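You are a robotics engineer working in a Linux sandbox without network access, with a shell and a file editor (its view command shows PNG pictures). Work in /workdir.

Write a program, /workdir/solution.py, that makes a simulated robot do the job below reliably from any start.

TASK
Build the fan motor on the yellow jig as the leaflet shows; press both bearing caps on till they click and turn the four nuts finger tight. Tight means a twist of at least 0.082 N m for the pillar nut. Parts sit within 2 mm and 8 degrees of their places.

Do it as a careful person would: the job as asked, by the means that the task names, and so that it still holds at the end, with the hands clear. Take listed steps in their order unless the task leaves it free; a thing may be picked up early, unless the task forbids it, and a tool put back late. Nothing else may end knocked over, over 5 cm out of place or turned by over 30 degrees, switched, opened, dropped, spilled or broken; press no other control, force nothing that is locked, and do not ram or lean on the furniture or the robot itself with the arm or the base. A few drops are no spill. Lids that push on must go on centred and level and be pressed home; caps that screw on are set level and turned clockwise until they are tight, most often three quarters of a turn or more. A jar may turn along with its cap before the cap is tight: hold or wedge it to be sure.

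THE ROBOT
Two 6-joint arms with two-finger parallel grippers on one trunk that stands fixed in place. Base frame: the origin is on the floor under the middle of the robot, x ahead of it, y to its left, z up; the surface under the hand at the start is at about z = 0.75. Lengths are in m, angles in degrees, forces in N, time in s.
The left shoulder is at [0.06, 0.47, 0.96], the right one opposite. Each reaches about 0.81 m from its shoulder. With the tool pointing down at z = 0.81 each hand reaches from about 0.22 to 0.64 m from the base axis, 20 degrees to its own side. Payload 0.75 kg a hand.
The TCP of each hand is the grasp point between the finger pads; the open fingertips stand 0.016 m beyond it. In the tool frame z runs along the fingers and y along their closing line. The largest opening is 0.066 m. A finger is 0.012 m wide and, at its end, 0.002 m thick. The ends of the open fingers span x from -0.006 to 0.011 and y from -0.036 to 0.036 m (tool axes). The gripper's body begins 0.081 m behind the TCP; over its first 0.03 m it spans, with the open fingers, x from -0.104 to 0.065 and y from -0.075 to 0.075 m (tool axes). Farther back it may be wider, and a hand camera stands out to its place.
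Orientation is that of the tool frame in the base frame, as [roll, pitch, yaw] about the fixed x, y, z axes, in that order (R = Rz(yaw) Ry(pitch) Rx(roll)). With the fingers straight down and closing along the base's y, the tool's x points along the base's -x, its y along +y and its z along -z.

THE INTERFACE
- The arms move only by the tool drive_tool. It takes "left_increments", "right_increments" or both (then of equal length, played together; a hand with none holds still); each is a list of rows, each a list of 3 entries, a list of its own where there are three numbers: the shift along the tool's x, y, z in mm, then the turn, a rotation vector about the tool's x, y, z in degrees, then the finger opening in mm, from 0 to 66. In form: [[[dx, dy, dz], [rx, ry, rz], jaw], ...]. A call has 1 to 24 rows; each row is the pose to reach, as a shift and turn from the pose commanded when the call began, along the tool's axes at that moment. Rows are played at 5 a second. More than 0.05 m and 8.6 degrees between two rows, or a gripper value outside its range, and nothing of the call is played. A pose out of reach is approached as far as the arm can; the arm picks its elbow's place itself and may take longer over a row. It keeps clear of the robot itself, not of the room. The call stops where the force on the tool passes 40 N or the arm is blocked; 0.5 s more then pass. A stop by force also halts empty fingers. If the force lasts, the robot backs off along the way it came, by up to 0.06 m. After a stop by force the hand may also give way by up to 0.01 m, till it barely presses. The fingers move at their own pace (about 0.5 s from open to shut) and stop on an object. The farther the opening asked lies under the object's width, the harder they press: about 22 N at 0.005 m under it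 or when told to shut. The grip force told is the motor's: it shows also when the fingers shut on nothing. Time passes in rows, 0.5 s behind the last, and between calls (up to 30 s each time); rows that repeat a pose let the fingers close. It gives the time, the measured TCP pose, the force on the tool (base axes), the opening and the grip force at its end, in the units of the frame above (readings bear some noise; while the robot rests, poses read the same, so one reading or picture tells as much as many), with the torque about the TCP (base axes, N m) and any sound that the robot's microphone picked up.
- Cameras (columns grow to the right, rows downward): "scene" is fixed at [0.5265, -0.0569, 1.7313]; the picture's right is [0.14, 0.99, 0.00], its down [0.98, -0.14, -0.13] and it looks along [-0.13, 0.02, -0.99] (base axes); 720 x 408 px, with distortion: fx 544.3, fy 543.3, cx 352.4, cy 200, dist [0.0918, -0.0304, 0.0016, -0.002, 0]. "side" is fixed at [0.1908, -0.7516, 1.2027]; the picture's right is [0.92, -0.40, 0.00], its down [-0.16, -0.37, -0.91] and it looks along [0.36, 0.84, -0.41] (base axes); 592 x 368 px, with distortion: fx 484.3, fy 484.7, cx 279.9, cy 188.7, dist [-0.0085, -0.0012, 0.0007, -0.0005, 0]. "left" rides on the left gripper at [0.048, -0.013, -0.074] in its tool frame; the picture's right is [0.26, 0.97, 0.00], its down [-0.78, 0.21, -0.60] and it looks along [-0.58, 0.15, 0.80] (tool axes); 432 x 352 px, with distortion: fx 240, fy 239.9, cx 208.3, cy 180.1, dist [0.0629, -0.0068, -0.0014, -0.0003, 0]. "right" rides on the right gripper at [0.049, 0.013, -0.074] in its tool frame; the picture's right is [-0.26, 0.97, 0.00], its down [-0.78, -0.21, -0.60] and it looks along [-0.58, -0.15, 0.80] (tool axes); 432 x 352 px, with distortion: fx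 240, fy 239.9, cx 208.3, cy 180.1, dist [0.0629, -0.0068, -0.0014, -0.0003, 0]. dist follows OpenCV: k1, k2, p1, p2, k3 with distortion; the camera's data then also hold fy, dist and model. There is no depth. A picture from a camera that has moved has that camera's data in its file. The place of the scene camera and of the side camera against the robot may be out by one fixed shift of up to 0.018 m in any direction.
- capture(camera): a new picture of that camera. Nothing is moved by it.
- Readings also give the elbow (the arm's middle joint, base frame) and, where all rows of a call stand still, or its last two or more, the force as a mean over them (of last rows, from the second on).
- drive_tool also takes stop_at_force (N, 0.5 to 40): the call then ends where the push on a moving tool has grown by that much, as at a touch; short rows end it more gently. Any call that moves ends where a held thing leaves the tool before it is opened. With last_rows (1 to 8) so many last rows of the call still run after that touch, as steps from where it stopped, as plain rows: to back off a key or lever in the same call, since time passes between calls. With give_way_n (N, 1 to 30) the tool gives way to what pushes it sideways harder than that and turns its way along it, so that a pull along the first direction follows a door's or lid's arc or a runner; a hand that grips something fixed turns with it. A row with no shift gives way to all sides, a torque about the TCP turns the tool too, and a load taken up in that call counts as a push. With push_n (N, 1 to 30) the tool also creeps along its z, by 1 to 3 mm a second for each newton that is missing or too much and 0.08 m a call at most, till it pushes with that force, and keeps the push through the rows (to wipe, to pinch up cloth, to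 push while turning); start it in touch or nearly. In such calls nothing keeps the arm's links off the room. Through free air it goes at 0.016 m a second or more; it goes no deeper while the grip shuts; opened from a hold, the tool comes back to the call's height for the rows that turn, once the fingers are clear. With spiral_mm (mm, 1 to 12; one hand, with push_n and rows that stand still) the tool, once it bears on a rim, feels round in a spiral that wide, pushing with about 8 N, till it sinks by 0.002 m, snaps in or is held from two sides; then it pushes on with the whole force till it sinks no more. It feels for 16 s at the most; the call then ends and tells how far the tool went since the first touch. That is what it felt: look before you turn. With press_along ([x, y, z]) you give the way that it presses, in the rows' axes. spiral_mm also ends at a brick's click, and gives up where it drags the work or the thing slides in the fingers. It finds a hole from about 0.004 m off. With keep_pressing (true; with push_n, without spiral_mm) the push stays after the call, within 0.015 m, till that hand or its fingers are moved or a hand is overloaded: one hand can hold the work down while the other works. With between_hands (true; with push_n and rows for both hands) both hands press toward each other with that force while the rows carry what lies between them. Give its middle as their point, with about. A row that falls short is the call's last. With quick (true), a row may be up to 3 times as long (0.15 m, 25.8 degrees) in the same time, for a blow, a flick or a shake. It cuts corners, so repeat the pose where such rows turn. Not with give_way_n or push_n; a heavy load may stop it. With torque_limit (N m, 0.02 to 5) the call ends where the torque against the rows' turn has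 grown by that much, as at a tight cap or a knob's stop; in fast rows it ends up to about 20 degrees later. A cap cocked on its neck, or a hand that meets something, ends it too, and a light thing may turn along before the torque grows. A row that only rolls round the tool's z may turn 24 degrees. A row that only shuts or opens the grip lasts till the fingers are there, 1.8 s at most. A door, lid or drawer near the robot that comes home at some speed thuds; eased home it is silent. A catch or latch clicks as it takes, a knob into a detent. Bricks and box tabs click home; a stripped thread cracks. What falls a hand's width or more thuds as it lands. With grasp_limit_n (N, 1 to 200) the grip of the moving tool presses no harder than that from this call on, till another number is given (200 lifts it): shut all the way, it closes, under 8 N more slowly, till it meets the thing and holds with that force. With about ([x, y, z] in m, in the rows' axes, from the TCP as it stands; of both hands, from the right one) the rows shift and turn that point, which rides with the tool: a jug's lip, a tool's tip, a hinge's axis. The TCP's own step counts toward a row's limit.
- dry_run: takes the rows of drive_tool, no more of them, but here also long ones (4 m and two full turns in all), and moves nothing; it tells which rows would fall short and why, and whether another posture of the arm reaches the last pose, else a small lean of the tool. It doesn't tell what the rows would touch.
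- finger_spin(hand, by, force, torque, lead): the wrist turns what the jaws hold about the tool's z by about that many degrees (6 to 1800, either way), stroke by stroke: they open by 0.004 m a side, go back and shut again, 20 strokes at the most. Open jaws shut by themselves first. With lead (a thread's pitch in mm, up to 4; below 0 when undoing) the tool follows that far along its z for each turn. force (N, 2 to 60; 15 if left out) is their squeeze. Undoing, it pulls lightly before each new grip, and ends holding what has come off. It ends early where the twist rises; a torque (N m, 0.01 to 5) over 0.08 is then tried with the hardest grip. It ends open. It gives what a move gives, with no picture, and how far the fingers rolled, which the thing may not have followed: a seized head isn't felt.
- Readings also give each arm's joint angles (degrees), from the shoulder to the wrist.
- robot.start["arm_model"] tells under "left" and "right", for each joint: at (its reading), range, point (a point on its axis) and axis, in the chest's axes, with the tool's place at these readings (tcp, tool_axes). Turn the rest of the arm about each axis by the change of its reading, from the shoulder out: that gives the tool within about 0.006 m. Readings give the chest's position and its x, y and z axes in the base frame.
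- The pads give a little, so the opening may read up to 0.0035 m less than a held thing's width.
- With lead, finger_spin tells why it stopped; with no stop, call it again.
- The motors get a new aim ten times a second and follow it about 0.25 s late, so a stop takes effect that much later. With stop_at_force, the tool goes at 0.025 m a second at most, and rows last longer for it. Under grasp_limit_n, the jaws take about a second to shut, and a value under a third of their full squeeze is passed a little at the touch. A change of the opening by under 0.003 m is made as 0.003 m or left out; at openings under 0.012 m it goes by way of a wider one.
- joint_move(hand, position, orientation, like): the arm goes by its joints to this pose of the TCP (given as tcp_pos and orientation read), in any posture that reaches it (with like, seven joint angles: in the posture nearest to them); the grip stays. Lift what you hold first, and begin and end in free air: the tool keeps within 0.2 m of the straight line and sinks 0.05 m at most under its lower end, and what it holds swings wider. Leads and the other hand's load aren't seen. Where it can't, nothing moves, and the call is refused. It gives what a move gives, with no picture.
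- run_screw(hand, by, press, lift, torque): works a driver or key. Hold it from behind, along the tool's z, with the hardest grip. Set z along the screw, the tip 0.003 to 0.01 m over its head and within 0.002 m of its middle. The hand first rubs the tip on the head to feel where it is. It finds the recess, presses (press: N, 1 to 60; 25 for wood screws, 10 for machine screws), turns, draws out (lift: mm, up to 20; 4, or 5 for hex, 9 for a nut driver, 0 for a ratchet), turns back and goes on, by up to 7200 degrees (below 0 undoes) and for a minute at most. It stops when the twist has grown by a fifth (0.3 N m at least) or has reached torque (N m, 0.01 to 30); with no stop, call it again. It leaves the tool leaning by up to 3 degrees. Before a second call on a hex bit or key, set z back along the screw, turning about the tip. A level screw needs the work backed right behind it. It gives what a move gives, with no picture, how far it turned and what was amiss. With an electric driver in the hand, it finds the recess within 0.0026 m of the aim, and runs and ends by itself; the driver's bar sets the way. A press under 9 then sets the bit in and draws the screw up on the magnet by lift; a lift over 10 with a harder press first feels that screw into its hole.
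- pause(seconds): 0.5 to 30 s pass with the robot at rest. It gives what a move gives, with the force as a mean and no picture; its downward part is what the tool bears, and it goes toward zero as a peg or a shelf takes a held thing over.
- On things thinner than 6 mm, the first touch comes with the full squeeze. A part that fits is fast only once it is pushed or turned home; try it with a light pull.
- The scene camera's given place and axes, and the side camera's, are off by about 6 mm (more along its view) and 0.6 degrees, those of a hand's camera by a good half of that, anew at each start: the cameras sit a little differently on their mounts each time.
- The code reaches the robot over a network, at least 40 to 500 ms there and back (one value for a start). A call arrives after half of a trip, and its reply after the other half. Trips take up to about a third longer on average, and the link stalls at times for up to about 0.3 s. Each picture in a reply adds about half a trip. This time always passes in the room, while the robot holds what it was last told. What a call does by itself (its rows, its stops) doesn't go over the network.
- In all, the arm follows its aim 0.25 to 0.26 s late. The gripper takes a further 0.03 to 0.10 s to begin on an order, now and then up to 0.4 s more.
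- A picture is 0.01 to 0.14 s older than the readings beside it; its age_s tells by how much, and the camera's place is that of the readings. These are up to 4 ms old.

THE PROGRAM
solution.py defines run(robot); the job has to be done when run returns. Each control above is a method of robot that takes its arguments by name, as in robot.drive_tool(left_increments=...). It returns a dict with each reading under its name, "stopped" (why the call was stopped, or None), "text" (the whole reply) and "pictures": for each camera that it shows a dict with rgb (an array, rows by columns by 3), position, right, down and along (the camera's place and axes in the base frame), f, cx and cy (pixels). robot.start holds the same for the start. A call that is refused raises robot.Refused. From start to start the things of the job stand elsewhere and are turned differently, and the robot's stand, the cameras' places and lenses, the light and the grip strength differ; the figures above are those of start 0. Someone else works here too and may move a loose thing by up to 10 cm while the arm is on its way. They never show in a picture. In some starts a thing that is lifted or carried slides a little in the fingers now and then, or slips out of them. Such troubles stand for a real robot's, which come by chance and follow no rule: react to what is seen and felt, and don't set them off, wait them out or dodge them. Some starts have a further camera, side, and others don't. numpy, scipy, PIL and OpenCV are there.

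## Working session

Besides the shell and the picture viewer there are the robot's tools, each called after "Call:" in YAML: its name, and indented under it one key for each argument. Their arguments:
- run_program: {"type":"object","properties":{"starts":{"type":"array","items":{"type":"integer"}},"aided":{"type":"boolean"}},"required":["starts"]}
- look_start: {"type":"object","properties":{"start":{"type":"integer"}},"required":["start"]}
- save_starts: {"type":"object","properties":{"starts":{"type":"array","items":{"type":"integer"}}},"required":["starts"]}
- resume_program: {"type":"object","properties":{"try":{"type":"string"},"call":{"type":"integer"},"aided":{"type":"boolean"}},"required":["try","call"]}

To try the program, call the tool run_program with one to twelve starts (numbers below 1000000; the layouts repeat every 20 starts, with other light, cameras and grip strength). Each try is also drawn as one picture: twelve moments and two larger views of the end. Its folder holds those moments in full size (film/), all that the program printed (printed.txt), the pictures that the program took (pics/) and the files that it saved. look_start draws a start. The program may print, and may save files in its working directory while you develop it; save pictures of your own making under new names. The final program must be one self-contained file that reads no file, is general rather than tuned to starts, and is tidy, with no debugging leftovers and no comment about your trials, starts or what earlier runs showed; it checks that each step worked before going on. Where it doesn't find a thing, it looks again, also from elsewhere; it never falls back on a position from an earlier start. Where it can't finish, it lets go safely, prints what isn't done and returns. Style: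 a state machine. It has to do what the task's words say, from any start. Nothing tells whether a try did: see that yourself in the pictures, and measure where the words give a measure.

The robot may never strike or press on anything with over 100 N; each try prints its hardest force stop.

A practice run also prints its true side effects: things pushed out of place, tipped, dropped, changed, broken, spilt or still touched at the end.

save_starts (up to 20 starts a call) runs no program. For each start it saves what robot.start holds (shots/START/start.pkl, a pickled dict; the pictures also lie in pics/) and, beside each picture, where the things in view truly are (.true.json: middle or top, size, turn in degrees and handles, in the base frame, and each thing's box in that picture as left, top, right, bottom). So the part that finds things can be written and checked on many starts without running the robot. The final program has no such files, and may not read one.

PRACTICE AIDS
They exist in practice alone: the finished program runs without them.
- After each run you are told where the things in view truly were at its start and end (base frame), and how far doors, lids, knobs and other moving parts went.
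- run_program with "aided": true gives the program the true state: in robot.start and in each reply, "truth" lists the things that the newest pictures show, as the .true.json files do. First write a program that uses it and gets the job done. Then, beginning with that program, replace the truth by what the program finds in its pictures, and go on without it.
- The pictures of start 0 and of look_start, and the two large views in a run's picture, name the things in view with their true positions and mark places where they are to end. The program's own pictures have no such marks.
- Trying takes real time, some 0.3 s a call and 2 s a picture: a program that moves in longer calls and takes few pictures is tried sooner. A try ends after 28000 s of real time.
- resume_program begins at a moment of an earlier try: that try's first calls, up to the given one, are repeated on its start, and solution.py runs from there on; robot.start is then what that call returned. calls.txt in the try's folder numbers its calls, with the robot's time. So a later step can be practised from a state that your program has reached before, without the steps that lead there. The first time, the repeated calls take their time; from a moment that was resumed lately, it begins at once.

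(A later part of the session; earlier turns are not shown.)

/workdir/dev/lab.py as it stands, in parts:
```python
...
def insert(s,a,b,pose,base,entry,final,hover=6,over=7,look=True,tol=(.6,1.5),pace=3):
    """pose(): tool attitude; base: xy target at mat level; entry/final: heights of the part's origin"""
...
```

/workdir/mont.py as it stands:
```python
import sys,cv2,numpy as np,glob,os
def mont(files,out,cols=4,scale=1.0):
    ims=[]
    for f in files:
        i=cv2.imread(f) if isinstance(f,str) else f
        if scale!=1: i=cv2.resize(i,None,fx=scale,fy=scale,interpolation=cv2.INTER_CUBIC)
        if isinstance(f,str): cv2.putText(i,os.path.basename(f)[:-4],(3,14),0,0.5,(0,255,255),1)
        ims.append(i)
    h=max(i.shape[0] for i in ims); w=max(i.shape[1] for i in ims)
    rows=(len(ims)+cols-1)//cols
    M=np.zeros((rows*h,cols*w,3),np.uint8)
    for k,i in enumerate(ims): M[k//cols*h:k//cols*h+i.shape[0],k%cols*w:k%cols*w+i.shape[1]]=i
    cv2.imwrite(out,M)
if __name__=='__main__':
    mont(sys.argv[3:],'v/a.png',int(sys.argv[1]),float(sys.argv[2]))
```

```bash
cd /workdir && tail -12 runs/063_start184/calls.txt | cut -c1-400; grep -n "def \|^class " solution.py | tail -70; tail -150 solution.py
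```

```text
1161 2616.1 s drive_tool
1162 2617.2 s joint_move
1163 2617.7 s capture
1164 2619.7 s drive_tool
1165 2621.1 s drive_tool
1166 2623.1 s drive_tool
1167 2624.3 s joint_move
1168 2624.7 s capture
1169 2627.1 s drive_tool
1170 2630.4 s drive_tool
1171 2632.2 s drive_tool
1172 2637.3 s drive_tool
1368:    def __init__(self, robot):
1372:    def other(self, arm):
1375:    def see(self, arms, *loose):
1396:    def register(self, view, landmarks):
1407:    def room(self, arm, pose, hand):
1413:    def route(self, arm, R, p, jaw):
1426:    def travel(self, arm, R, p, jaw=None, alone=False):
1434:    def passes_by(self, arm, path):
1439:    def make_room(self, arm, path, margin=0):
1443:    def withdraw(self, arm):
1452:    def step_aside(self, arm):
1456:        def merit(path):
1464:    def back_off(self, arm):
1472:    def watch(self, arm, parts, worker):
1481:    def lift(self, arm, height):
1496:    def hauling(arm, direction):
1507:    def let_go(self, arm, jaw):
1517:class Job(Hands):
1520:    def __init__(self, robot):
1527:    def run(self):
1531:    def advance(self):
1545:    def step(self):
1548:    def axis(self, guide, height):
1554:    def guide(self, name):
1557:    def seat(self, height):
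1560:    def carrying(self, point, yaw=None):
1574:    def cramped(self, R):
1581:    def held_at(self, point=np.zeros(3)):
1586:    def held_height(self):
1589:    def holds(self, arm):
1592:    def look_round(self, across, heading, tilt, ahead=0):
1600:    def survey(self):
1630:    def sight_jig(self, arm):
1643:    def find(self):
1658:    def confirm(self, part, views):
1667:    def weigh_up(self, arm, part, spot=None):
1691:    def table_spot(self):
1700:    def choose(self):
1722:    def post_watcher(self):
1730:    def approach(self):
1747:    def pick(self):
1766:    def track(self, arms, *loose):
1782:    def hand_over(self):
1794:    def put_back(self):
1804:    def enter(self, guide, entry, tolerance):
1828:    def loosened(self, guide):
1835:    def wiggle(self, point, width=2.2):
1842:    def lower(self):
1853:    def fit(self):
1870:    def check(self):
1897:    def press(self):
1918:    def thread(self):
1931:    def nut_pose(self, heading):
1936:    def arc(self):
1943:    def straddle(self):
1949:    def rehearse(self):
1962:    def unwind(self, arc):
1968:    def spin(self, jaw, skip=0):
1980:    def wrench(self):
1992:    def sight_nut(self, height):
2005:    def take_up_stroke(self):
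2023:    def run_down(self):
2045:    def tighten(self):
2057:    def next(self):
2062:    def still_carries(self):
2066:    def release(self):
2074:    def recover(self):
2103:    def give_up(self):
2112:    def finish(self):
2120:def run(robot):
        k = min(round(skip / self.stroke.span * (len(arc) - 1)), len(arc) - 1)
        lead = arc[1:k + 1] + [arc[k]] * (2 if k else 0)
        turn, back = [arc[k] if k else arm.goal] * 2 + arc[k + 1:], [arc[-1]] * 2 + arc[-2::-1]
        try:
            arm.follow(lead + turn + back, [wide] * len(lead) + [jaw] * len(turn) + [wide] * len(back))
        except Slip:
            self.unwind(arc)

    def wrench(self):
        """One slow stroke at full squeeze. It ends where the nut takes the twist and forces the fingers apart."""
        arm, arc, tight = self.stroke.arm, self.arc(), False
        with suppress(Slip):
            arm.grip(0)
            for q in arc[1:]:
                if self.holds(arm) and not tight:
                    arm.follow([q])
                    tight = arm.torque[2] - self.idle > 1.5 * FINGER_TIGHT and arm.gap > self.step.width - .5
        self.unwind(arc)
        return tight

    def sight_nut(self, height):
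        """See where the jig is now and how far down its rod the nut is, which should be at about this height."""
        arm, nut, bench = self.plan.arm, self.plan.part, self.bench
        arm.jump(arm.goal)
        bench.drop(nut)
        view, = self.see([arm], bench.shaken())
        found = try_out(view, 'nut', self.seat(height), bench.things, (.3, .3, 1.5))
        nut.R, nut.p, nut.parent = found.R, found.p, None
        bench.things.append(nut.move_to(bench.jig))
        tip = view.project([self.seat(ROD_TOP - depth) for depth in (1.5, 2.5, 3.5)])
        brass = np.median(view.sample(tints(view), tip)[:, 1]) > 1
        require(brass or resemblance([view], nut, bench.things)[0] > .55, 'the nut is not seen on its rod', Lost)

    def take_up_stroke(self):
        """Choose the arm and the tilt that turn the nut farthest in one stroke, and bring that hand to it."""
        step, plan = self.step, self.plan
        seat, bodies = self.seat(step.rest), self.bench.obstacles(plan.part)
        strokes = [Stroke(arm, tilt, *widest_stroke(arm, step, seat, tilt, bodies))
                   for arm, tilt in product(self.arms, step.tilts)]
        self.stroke = max(strokes, key=lambda s: s.span + 12 * (s.arm is plan.arm) - s.tilt / 5)
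        arm, self.drag = self.stroke.arm, np.zeros(3)
        require(self.stroke.span >= 35, 'there is no room to turn the nut')
        if arm is not plan.arm:
            self.withdraw(plan.arm)
        self.plan = plan._replace(arm=arm)
        self.make_room(arm, self.arc(), TURNING_ROOM)
        R, p = self.nut_pose(self.stroke.first)
        self.travel(arm, R, p + 22 * UP, step.width + 8)
        self.sight_nut(plan.part.p[2])
        self.straddle()

    def run_down(self):
        """Turn the nut down its rod, a turn at a time, till it goes no farther. Where it lags, the fingers shut closer.
        They first shut square to its flats, so as not to turn it back out of the thread."""
        self.idle = self.rehearse()
        nut, jaw, strokes = self.plan.part, SPANNER, 3 if self.stroke.span > 60 else 6
        self.straddle()
        self.spin(jaw, max(wrap(self.stroke.first - bearing(nut.world()[0][:, 0]) - 15, 60) + 15, 0))
        while jaw > SPANNER - 4:
            before, place = nut.p[2], self.seat(self.step.rest)
            self.straddle()
            for _ in range(strokes):
                self.spin(jaw)
            self.sight_nut(max(before - THREAD_PITCH, self.step.rest))
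            drift = self.seat(self.step.rest) - place
            if np.linalg.norm(drift) > .9:
                self.drag = np.clip(self.drag + 2 * drift / strokes, -2, 2)
            if before - nut.p[2] < .45:
                if nut.p[2] < self.step.rest + 2:
                    return State.TIGHTEN
                jaw -= .8
        raise Trouble('the nut does not run down')

    def tighten(self):
        """Turn the nut at full squeeze till it has twice withstood the twist that is asked for."""
        proofs = 0
        for _ in range(12):
            self.straddle()
            proofs += self.wrench()
            self.sight_nut(self.plan.part.p[2])
            if proofs == 2:
                self.back_off(self.plan.arm)
                return State.NEXT
        raise Trouble('the nut is not tight')

    def next(self):
        print(f'step {self.done + 1} is done: {self.step.name}')
        self.done, self.troubles, self.jolted, self.margin = self.done + 1, 0, False, HANDS_APART
        return State.CHOOSE if self.done < len(STEPS) else State.FINISH

    def still_carries(self):
        """Whether, after some trouble, the hand still has the part and is free to move it."""
        return self.plan.arm.load and self.holds(self.plan.arm) and self.failed is not State.THREAD

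    def release(self):
        """Open the working hand a little, whatever is between its fingers."""
        arm = self.plan.arm
        if arm.load:
            self.let_go(arm, self.step.width + 5)
        else:
            arm.grip(min(max(arm.gap, self.step.width + 5), OPEN), grasp_limit_n=200)

    def recover(self):
        """Get clear of the things and take the step up again from where it stands.
        A part that has left the fingers over its seat may well have gone on; anywhere else it has to be found."""
        if self.failed in (State.SURVEY, State.CHOOSE, State.FIND):
            return State.SURVEY if self.failed is State.SURVEY else State.FIND
        step, plan = self.step, self.plan
        self.jolted |= self.failed is State.FIT
        if self.still_carries():
            if self.failed is State.FIT and not KINDS[step.name].stand and not KINDS[step.name].weight:
                return State.PUT_BACK
            return State.FIT if plan.spot is None else State.HAND_OVER
        if self.trouble is Unseated:
            self.plan = self.weigh_up(plan.arm, plan.part)
            require(self.plan.score > -.3, f'the {step.name} cannot be taken off again')
            return State.PICK
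        if plan.arm.load and np.hypot(*(self.held_at() - self.seat(step.rest))[:2]) > 25:
            self.failed, self.trouble = State.PICK, Slip
        self.release()
        if self.failed is not State.CHECK or step.name == 'nut':
            self.back_off(plan.arm)
        lost = issubclass(self.trouble, Lost)
        if self.failed in (State.PICK, State.HAND_OVER, State.PUT_BACK) or (self.failed is State.CHECK and lost):
            if lost or self.troubles > 1:
                self.bench.drop(plan.part)
            return State.CHOOSE
        if step.name != 'nut':
            self.travel(plan.arm, *backed_off(*grasp_pose(step, self.seat(step.low), plan.give, plan.tilt)), OPEN)
        return State.CHECK

    def give_up(self):
        """Put what is held back where it was taken from, and let go."""
        if self.plan and self.still_carries():
            self.put_back()
        elif self.plan:
            self.release()
            self.back_off(self.plan.arm)
        return State.FINISH

    def finish(self):
        """Tell what isn't done and draw the hands back."""
        print('not done:', ', '.join(step.name for step in STEPS[self.done:]) or 'nothing')
        for arm in self.arms:
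            if self.bench and not arm.load:
                self.withdraw(arm)


def run(robot):
    Job(robot).run()
```

```bash
cd /workdir && sed -n 1440,1472p solution.py; cat > /tmp/last.py <<'E'
import sys,glob,os,json,re
import numpy as np
sys.path.insert(0,'/workdir')
for s in range(184,196):
    d=f'runs/063_start{s}/pics'
    fs=sorted(glob.glob(d+'/*.png'),key=lambda f:int(os.path.basename(f).split('_')[0]))
    print(s,[os.path.basename(f) for f in fs[-3:]])
E
python3 /tmp/last.py; cat runs/063_start184/pics/$(ls runs/063_start184/pics | grep json | sort -n | tail -1)
```

```text
        if not self.other(arm).load and self.passes_by(arm, path) < max(margin, self.margin):
            self.withdraw(self.other(arm))

    def withdraw(self, arm):
        """Draw a hand back to its own side; from near the other hand it first steps aside."""
        rest = attitude(30 * arm.side, 25), np.array([400, -250 * arm.side, self.bench.jig.p[2] + 180])
        for _ in range(3):
            if self.passes_by(arm, sum(self.route(arm, *rest, OPEN), [])) > 2 * HANDS_APART:
                break
            self.step_aside(arm)
        self.travel(arm, *rest, OPEN, alone=True)

    def step_aside(self, arm):
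        """Move a hand a short way, to where it has the most room from the other arm and from the things."""
        (R, p), hand = arm.pose(arm.goal), hand_skin(arm.gap)

        def merit(path):
            room = min(self.room(arm, arm.pose(q), hand) for q in path)
            outward = -arm.side * (arm.pose(path[-1])[1] - p)[1]
            return (min(self.passes_by(arm, path[-1:]), 8 * room, 80 + 80 * ease(path[-1])) + outward / 10
                    + 3 * min(self.passes_by(arm, path), HANDS_APART))
        shifts = [Rz(a) @ [45, 0, rise] for a in range(0, 360, 30) for rise in (0, 25)] + [40 * UP]
        arm.follow(max((arm.line(R, p + shift, 10) for shift in shifts), key=merit))

    def back_off(self, arm):
        """Rise from a part that has been let go, to where the camera sees it."""
        R, p = arm.pose(arm.goal)
        for _ in range(2):
            with suppress(Slip):
                arm.go(R, p + 20 * UP, pace=7)
                return self.travel(arm, *backed_off(R, p), OPEN)

    def watch(self, arm, parts, worker):
184 ['1221_right.png', '1233_right.png', '1238_right.png']
185 ['1195_right.png', '1207_right.png', '1212_right.png']
186 ['1205_right.png', '1216_right.png', '1221_right.png']
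187 ['1243_right.png', '1254_right.png', '1265_right.png']
188 ['1180_right.png', '1190_right.png', '1200_right.png']
189 ['1189_right.png', '1198_right.png', '1209_right.png']
190 ['1249_right.png', '1261_right.png', '1266_right.png']
191 ['1214_right.png', '1225_right.png', '1230_right.png']
192 ['1250_right.png', '1260_right.png', '1271_right.png']
193 ['1184_right.png', '1195_right.png', '1207_right.png']
194 ['1207_right.png', '1217_right.png', '1227_right.png']
195 ['1281_right.png', '1292_right.png', '1303_right.png']
{"position": [0.5043, -0.1589, 0.9187], "right": [-0.9971, -0.0014, 0.0763], "down": [0.0648, 0.5126, 0.8561], "along": [-0.0403, 0.8586, -0.5111], "f": 240.0, "cx": 208.3, "cy": 180.1, "fy": 239.9, "dist": [0.0629, -0.0068, -0.0014, -0.0003, 0], "model": "radial", "age_s": 0.042}
```

```bash
cd /workdir && python3 - <<'E'
import cv2,glob,numpy as np
from mont import mont
ims=[]
for s in range(184,196):
    f=glob.glob(f'runs/063_start{s}/film/11_*')[0]
    i=cv2.imread(f); cv2.putText(i,str(s),(3,20),0,0.7,(0,255,255),2); ims.append(i)
mont(ims,'v/ends063.png',3,1.0)
E
```

```text
(no output)
```

View /workdir/v/ends063.png

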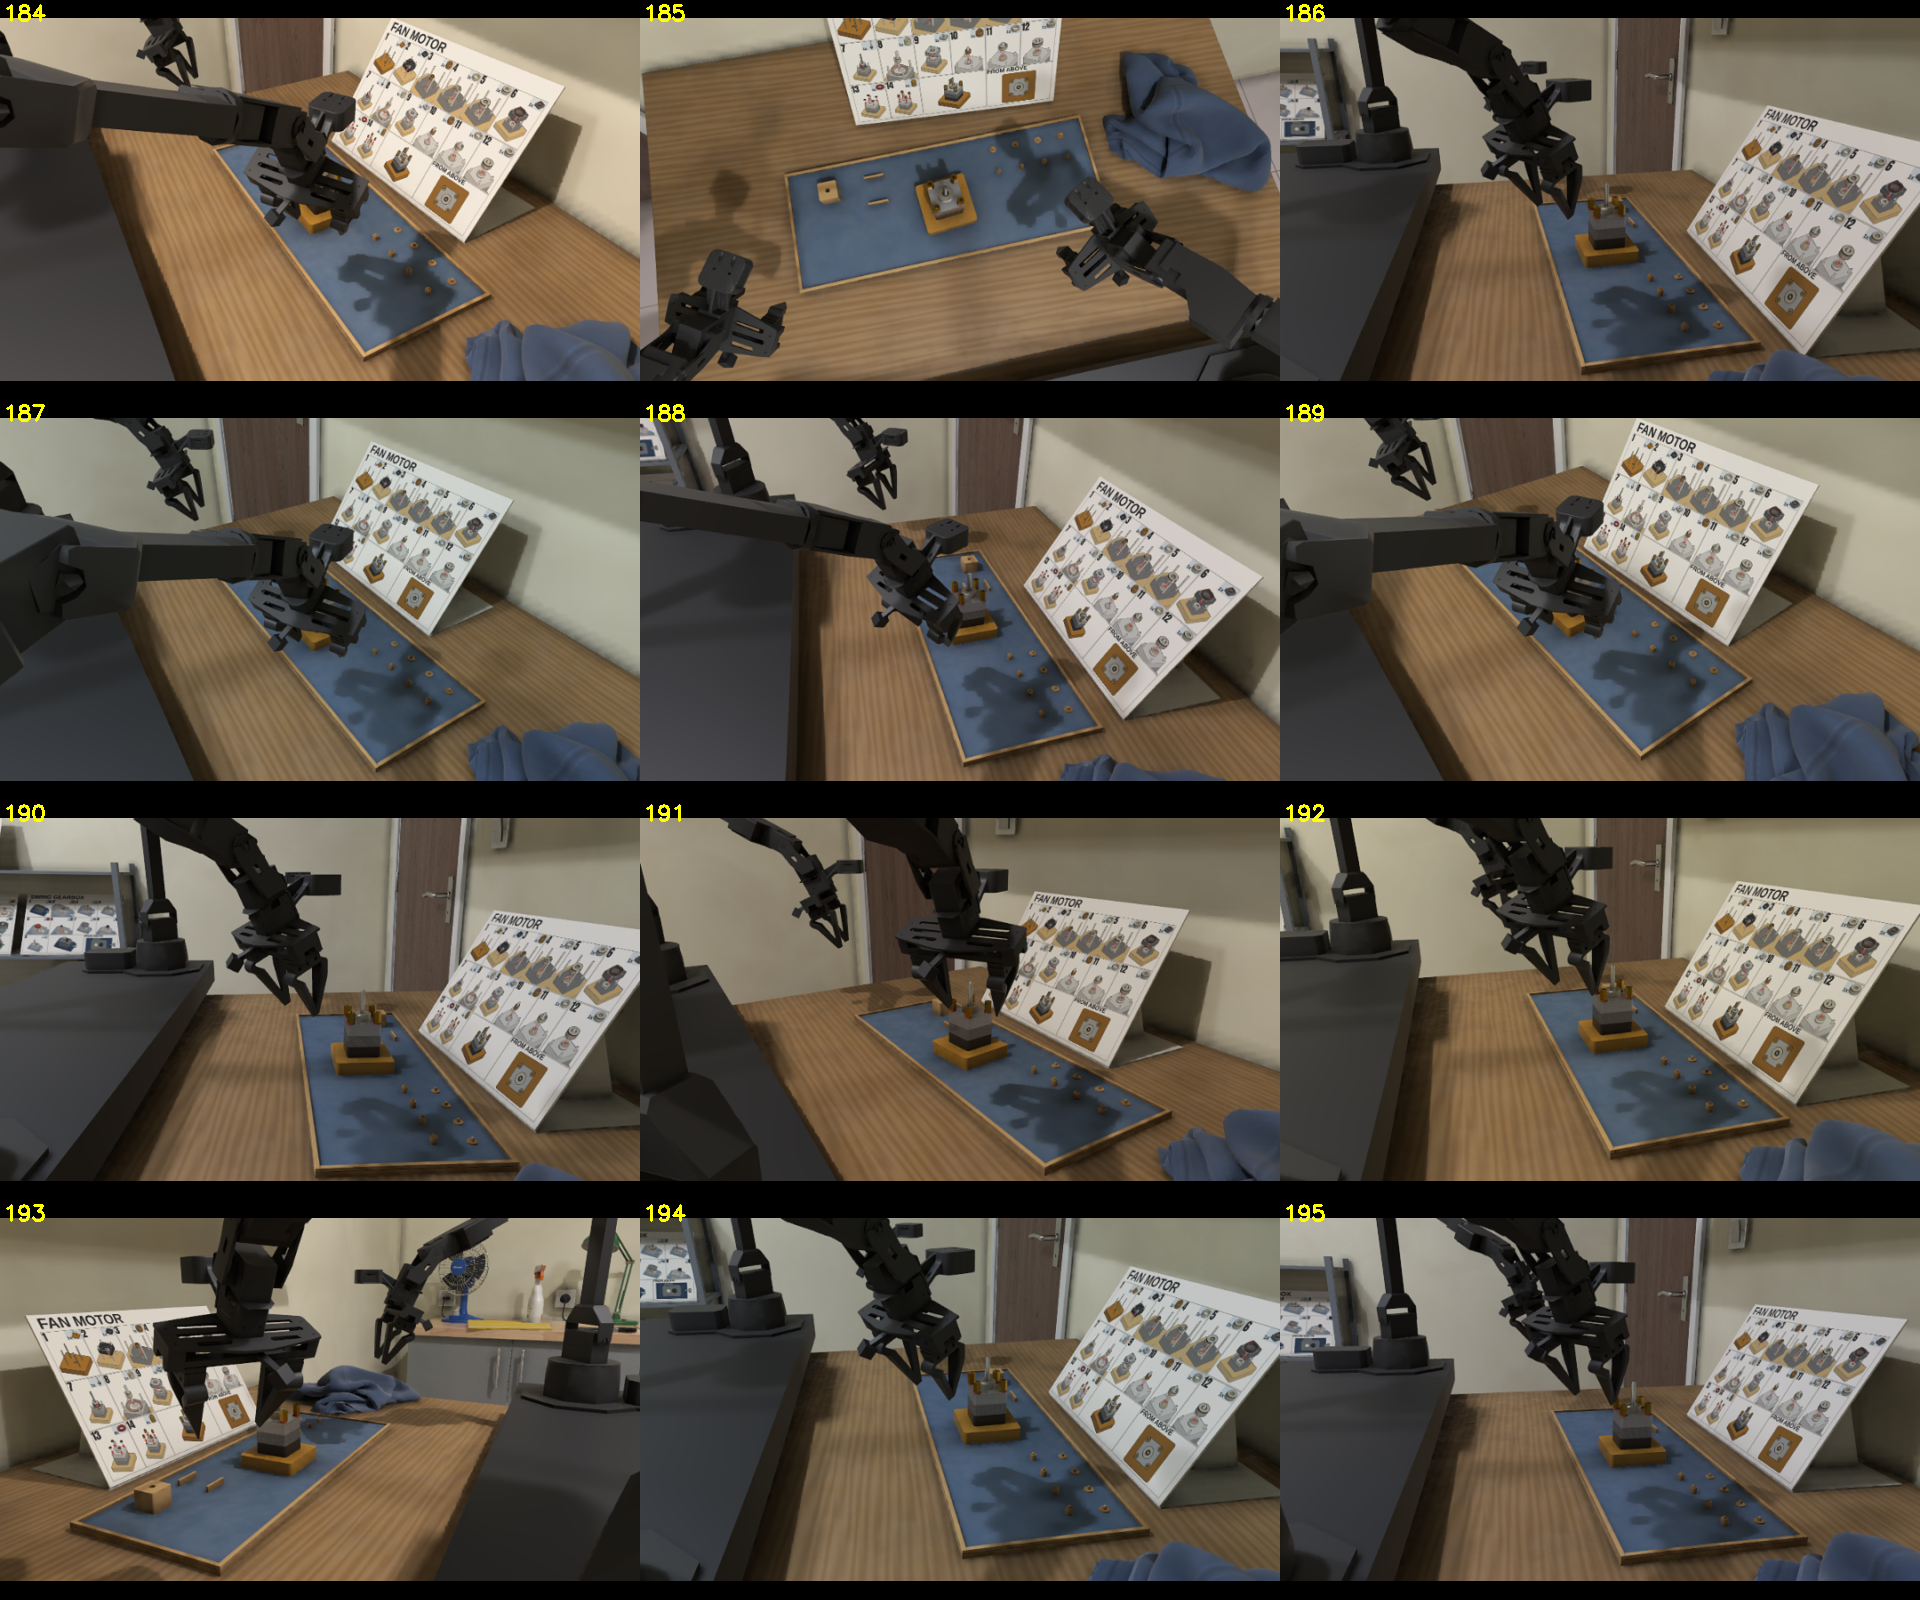

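```bash
cd /workdir && python3 - <<'E'
import cv2,glob,os,numpy as np
from mont import mont
ims=[]
for s in range(184,196):
    fs=sorted(glob.glob(f'runs/063_start{s}/pics/*.png'),key=lambda f:int(os.path.basename(f).split('_')[0]))
    i=cv2.imread(fs[-1]); i=cv2.rotate(i,cv2.ROTATE_180)
    i=np.clip((i/255.)**.7*255,0,255).astype(np.uint8)
    i=cv2.resize(i[40:300,70:380],None,fx=1.6,fy=1.6,interpolation=cv2.INTER_CUBIC)
    cv2.putText(i,str(s),(3,20),0,0.7,(0,255,255),2); ims.append(i)
mont(ims,'v/nuts063.png',4,1.0)
E
```

```text
(no output)
```

View /workdir/v/nuts063.png

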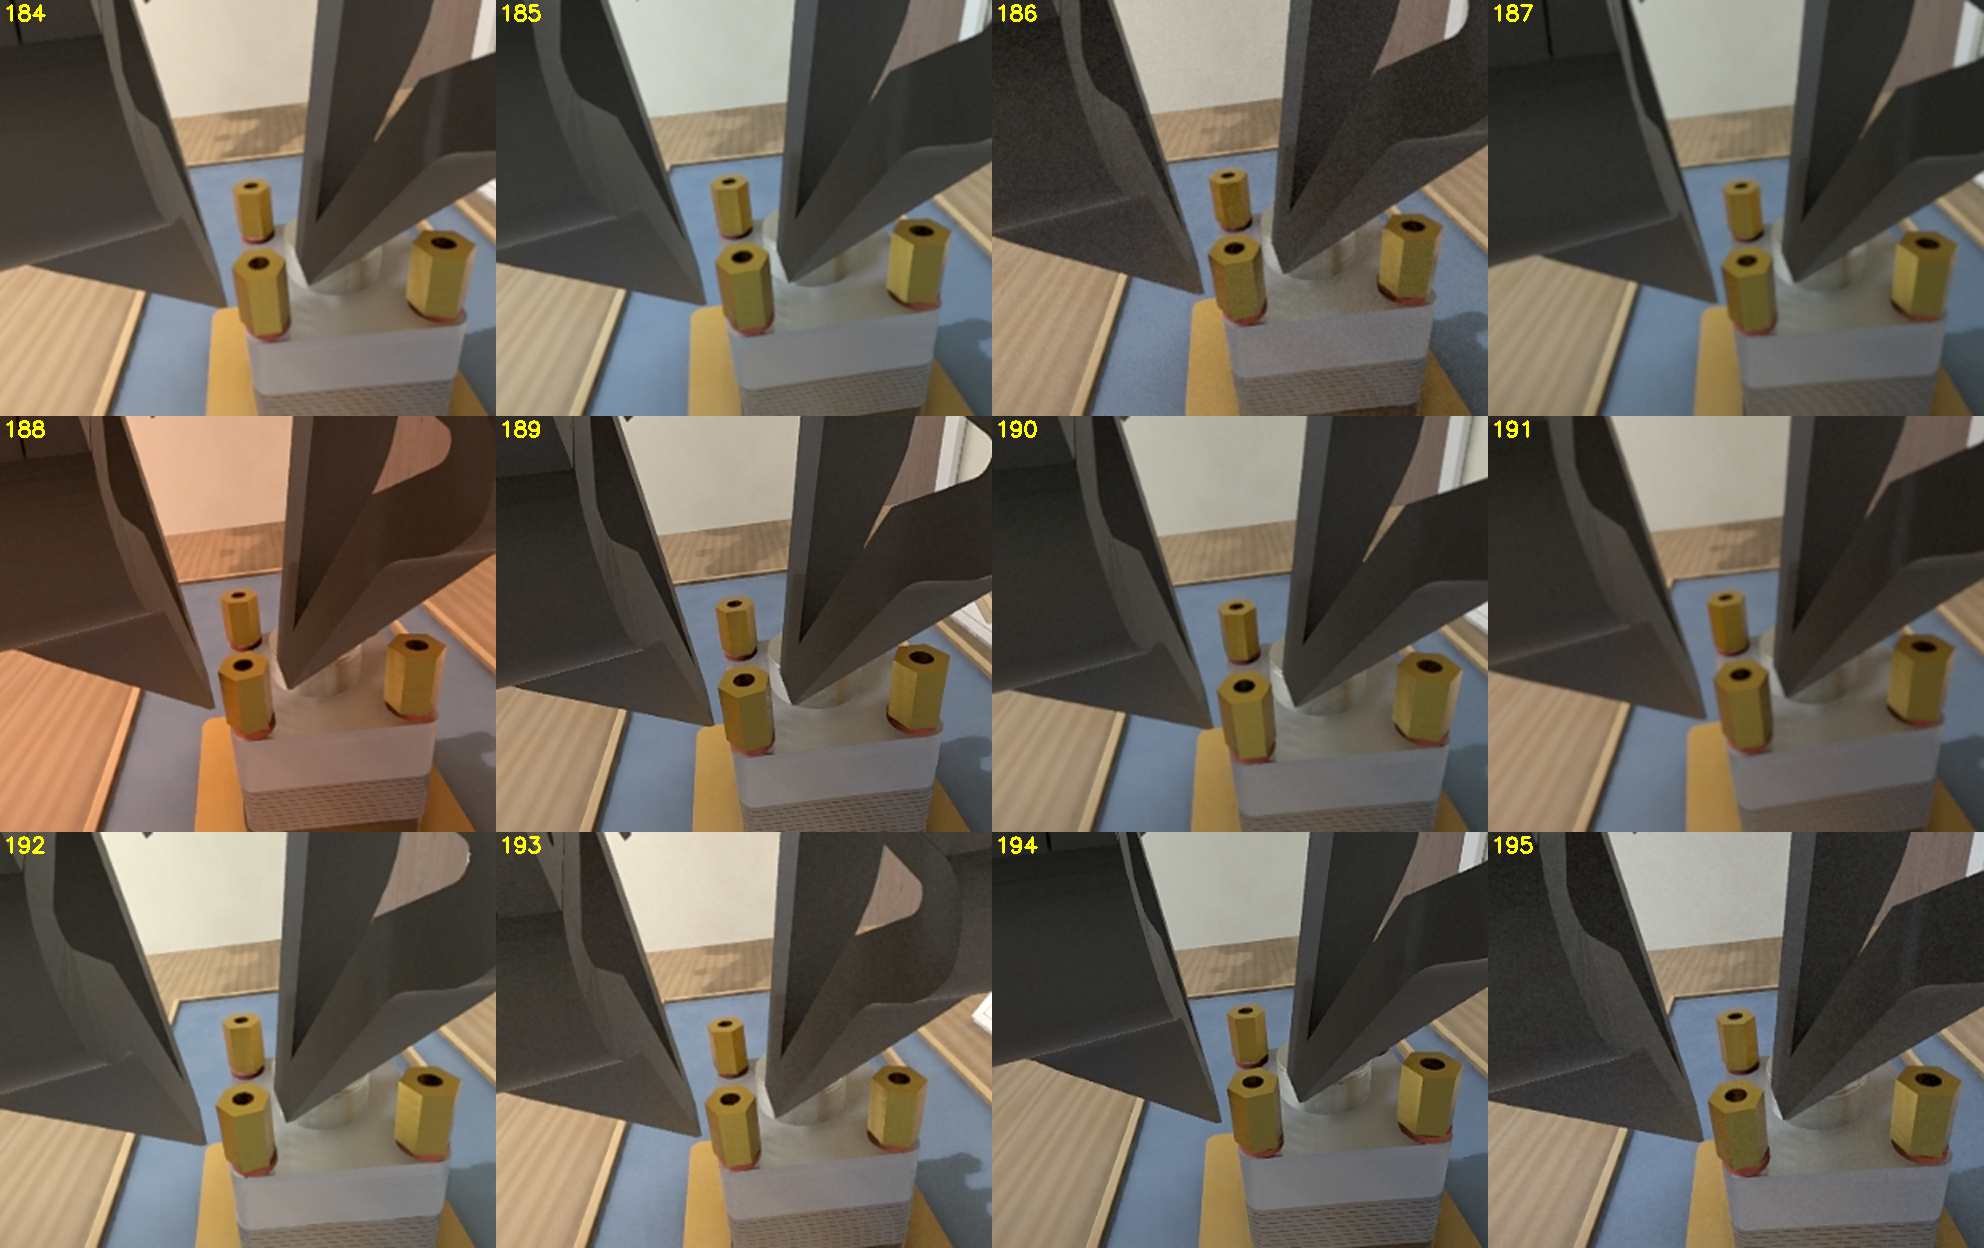

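```bash
cd /workdir && python3 - <<'E'
import cv2,glob,os,json,numpy as np
from mont import mont
ims=[]
for s in range(184,196):
    fs=sorted(glob.glob(f'runs/063_start{s}/pics/*.png'),key=lambda f:int(os.path.basename(f).split('_')[0]))
    left=[f for f in fs if 'left' in f]
    i=cv2.imread(left[-1]); i=cv2.rotate(i,cv2.ROTATE_180)
    i=np.clip((i/255.)**.7*255,0,255).astype(np.uint8)
    i=cv2.resize(i[40:300,70:380],None,fx=1.6,fy=1.6,interpolation=cv2.INTER_CUBIC)
    cv2.putText(i,f'{s} {os.path.basename(left[-1])} of {os.path.basename(fs[-1])}',(3,20),0,0.6,(0,255,255),2); ims.append(i)
mont(ims,'v/nuts063b.png',4,1.0)
E
```

```text
(no output)
```

View /workdir/v/nuts063b.png

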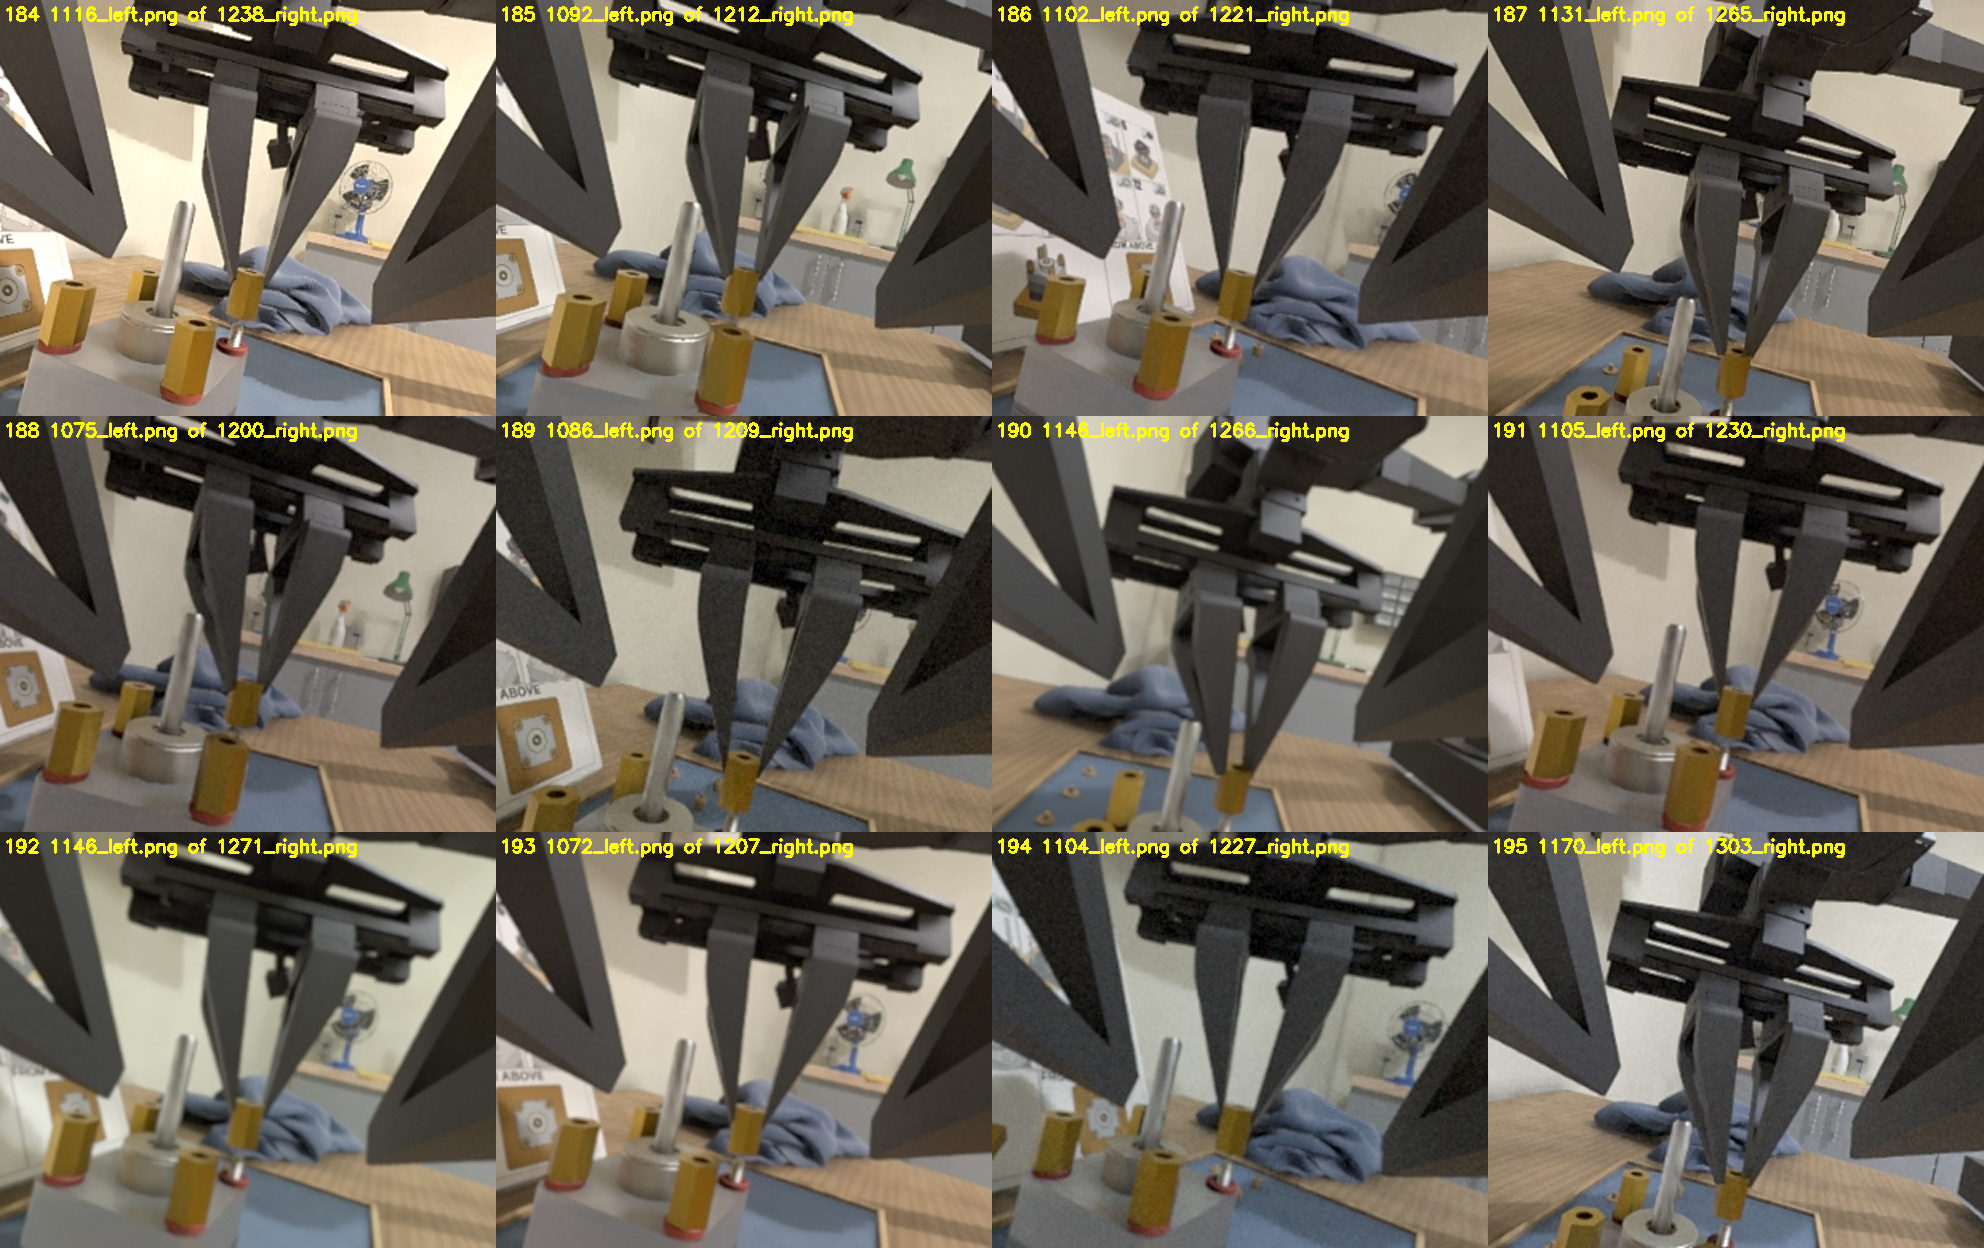

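```bash
cd /workdir && python3 - <<'E'
import cv2,glob,os,json,numpy as np
from mont import mont
ims=[]
for s in (187,189,190,195):
    fs=sorted(glob.glob(f'runs/063_start{s}/pics/*.png'),key=lambda f:int(os.path.basename(f).split('_')[0]))
    left=[f for f in fs if 'left' in f]
    i=cv2.imread(left[-1]); i=cv2.rotate(i,cv2.ROTATE_180)
    i=np.clip((i/255.)**.7*255,0,255).astype(np.uint8)
    i=cv2.resize(i[170:,20:320],None,fx=2.5,fy=2.5,interpolation=cv2.INTER_CUBIC)
    cv2.putText(i,f'{s}',(3,20),0,0.6,(0,255,255),2); ims.append(i)
mont(ims,'v/nuts063c.png',2,1.0)
E
for s in $(seq 184 195); do cmp solution.py runs/063_start$s/solution.py && echo "$s same; $(grep -v 'is done' runs/063_start$s/printed.txt | cut -c1-150 | tr '\n' '|')"; done; grep -nE "open\(|truth|pickle|imwrite|imread|np\.load|np\.save" solution.py
```

```text
184 same; not done: nothing|
185 same; hand_over, step 1: the left arm stopped short: stopped in row 9 (left hand): the held thing left the tool; the commanded pose is now the measured one|not done: nothing|
186 same; not done: nothing|
187 same; a cap has been moved|pick, step 4: the cap is not where it was|not done: nothing|
188 same; not done: nothing|
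189 same; not done: nothing|
190 same; fit, step 5: the right arm stopped short: stopped in row 6 (right hand): the held thing left the tool; the commanded pose is now the measured one|pick, step 5: the right arm stopped short: it cannot get there|not done: nothing|
191 same; not done: nothing|
192 same; pick, step 1: the left arm stopped short: stopped in row 5 (left hand): the held thing left the tool; the commanded pose is now the measured one|not done: nothing|
193 same; not done: nothing|
194 same; pick, step 4: the cap is not where it was|not done: nothing|
195 same; fit, step 8: the right arm stopped short: stopped in row 5 (right hand): the held thing left the tool; the commanded pose is now the measured one|not done: nothing|
```

View /workdir/v/nuts063c.png

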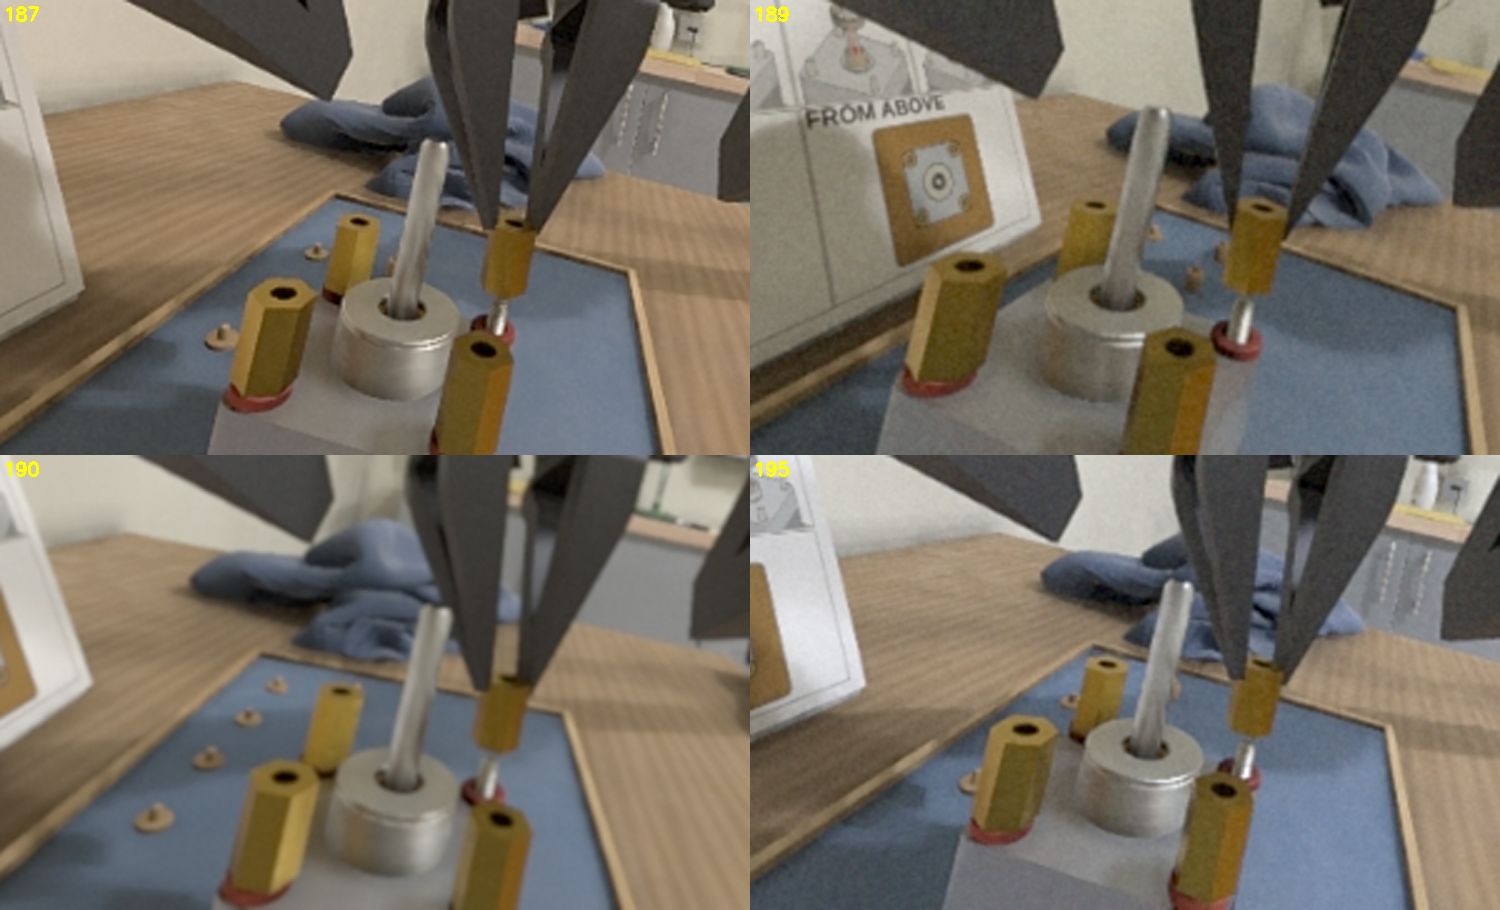

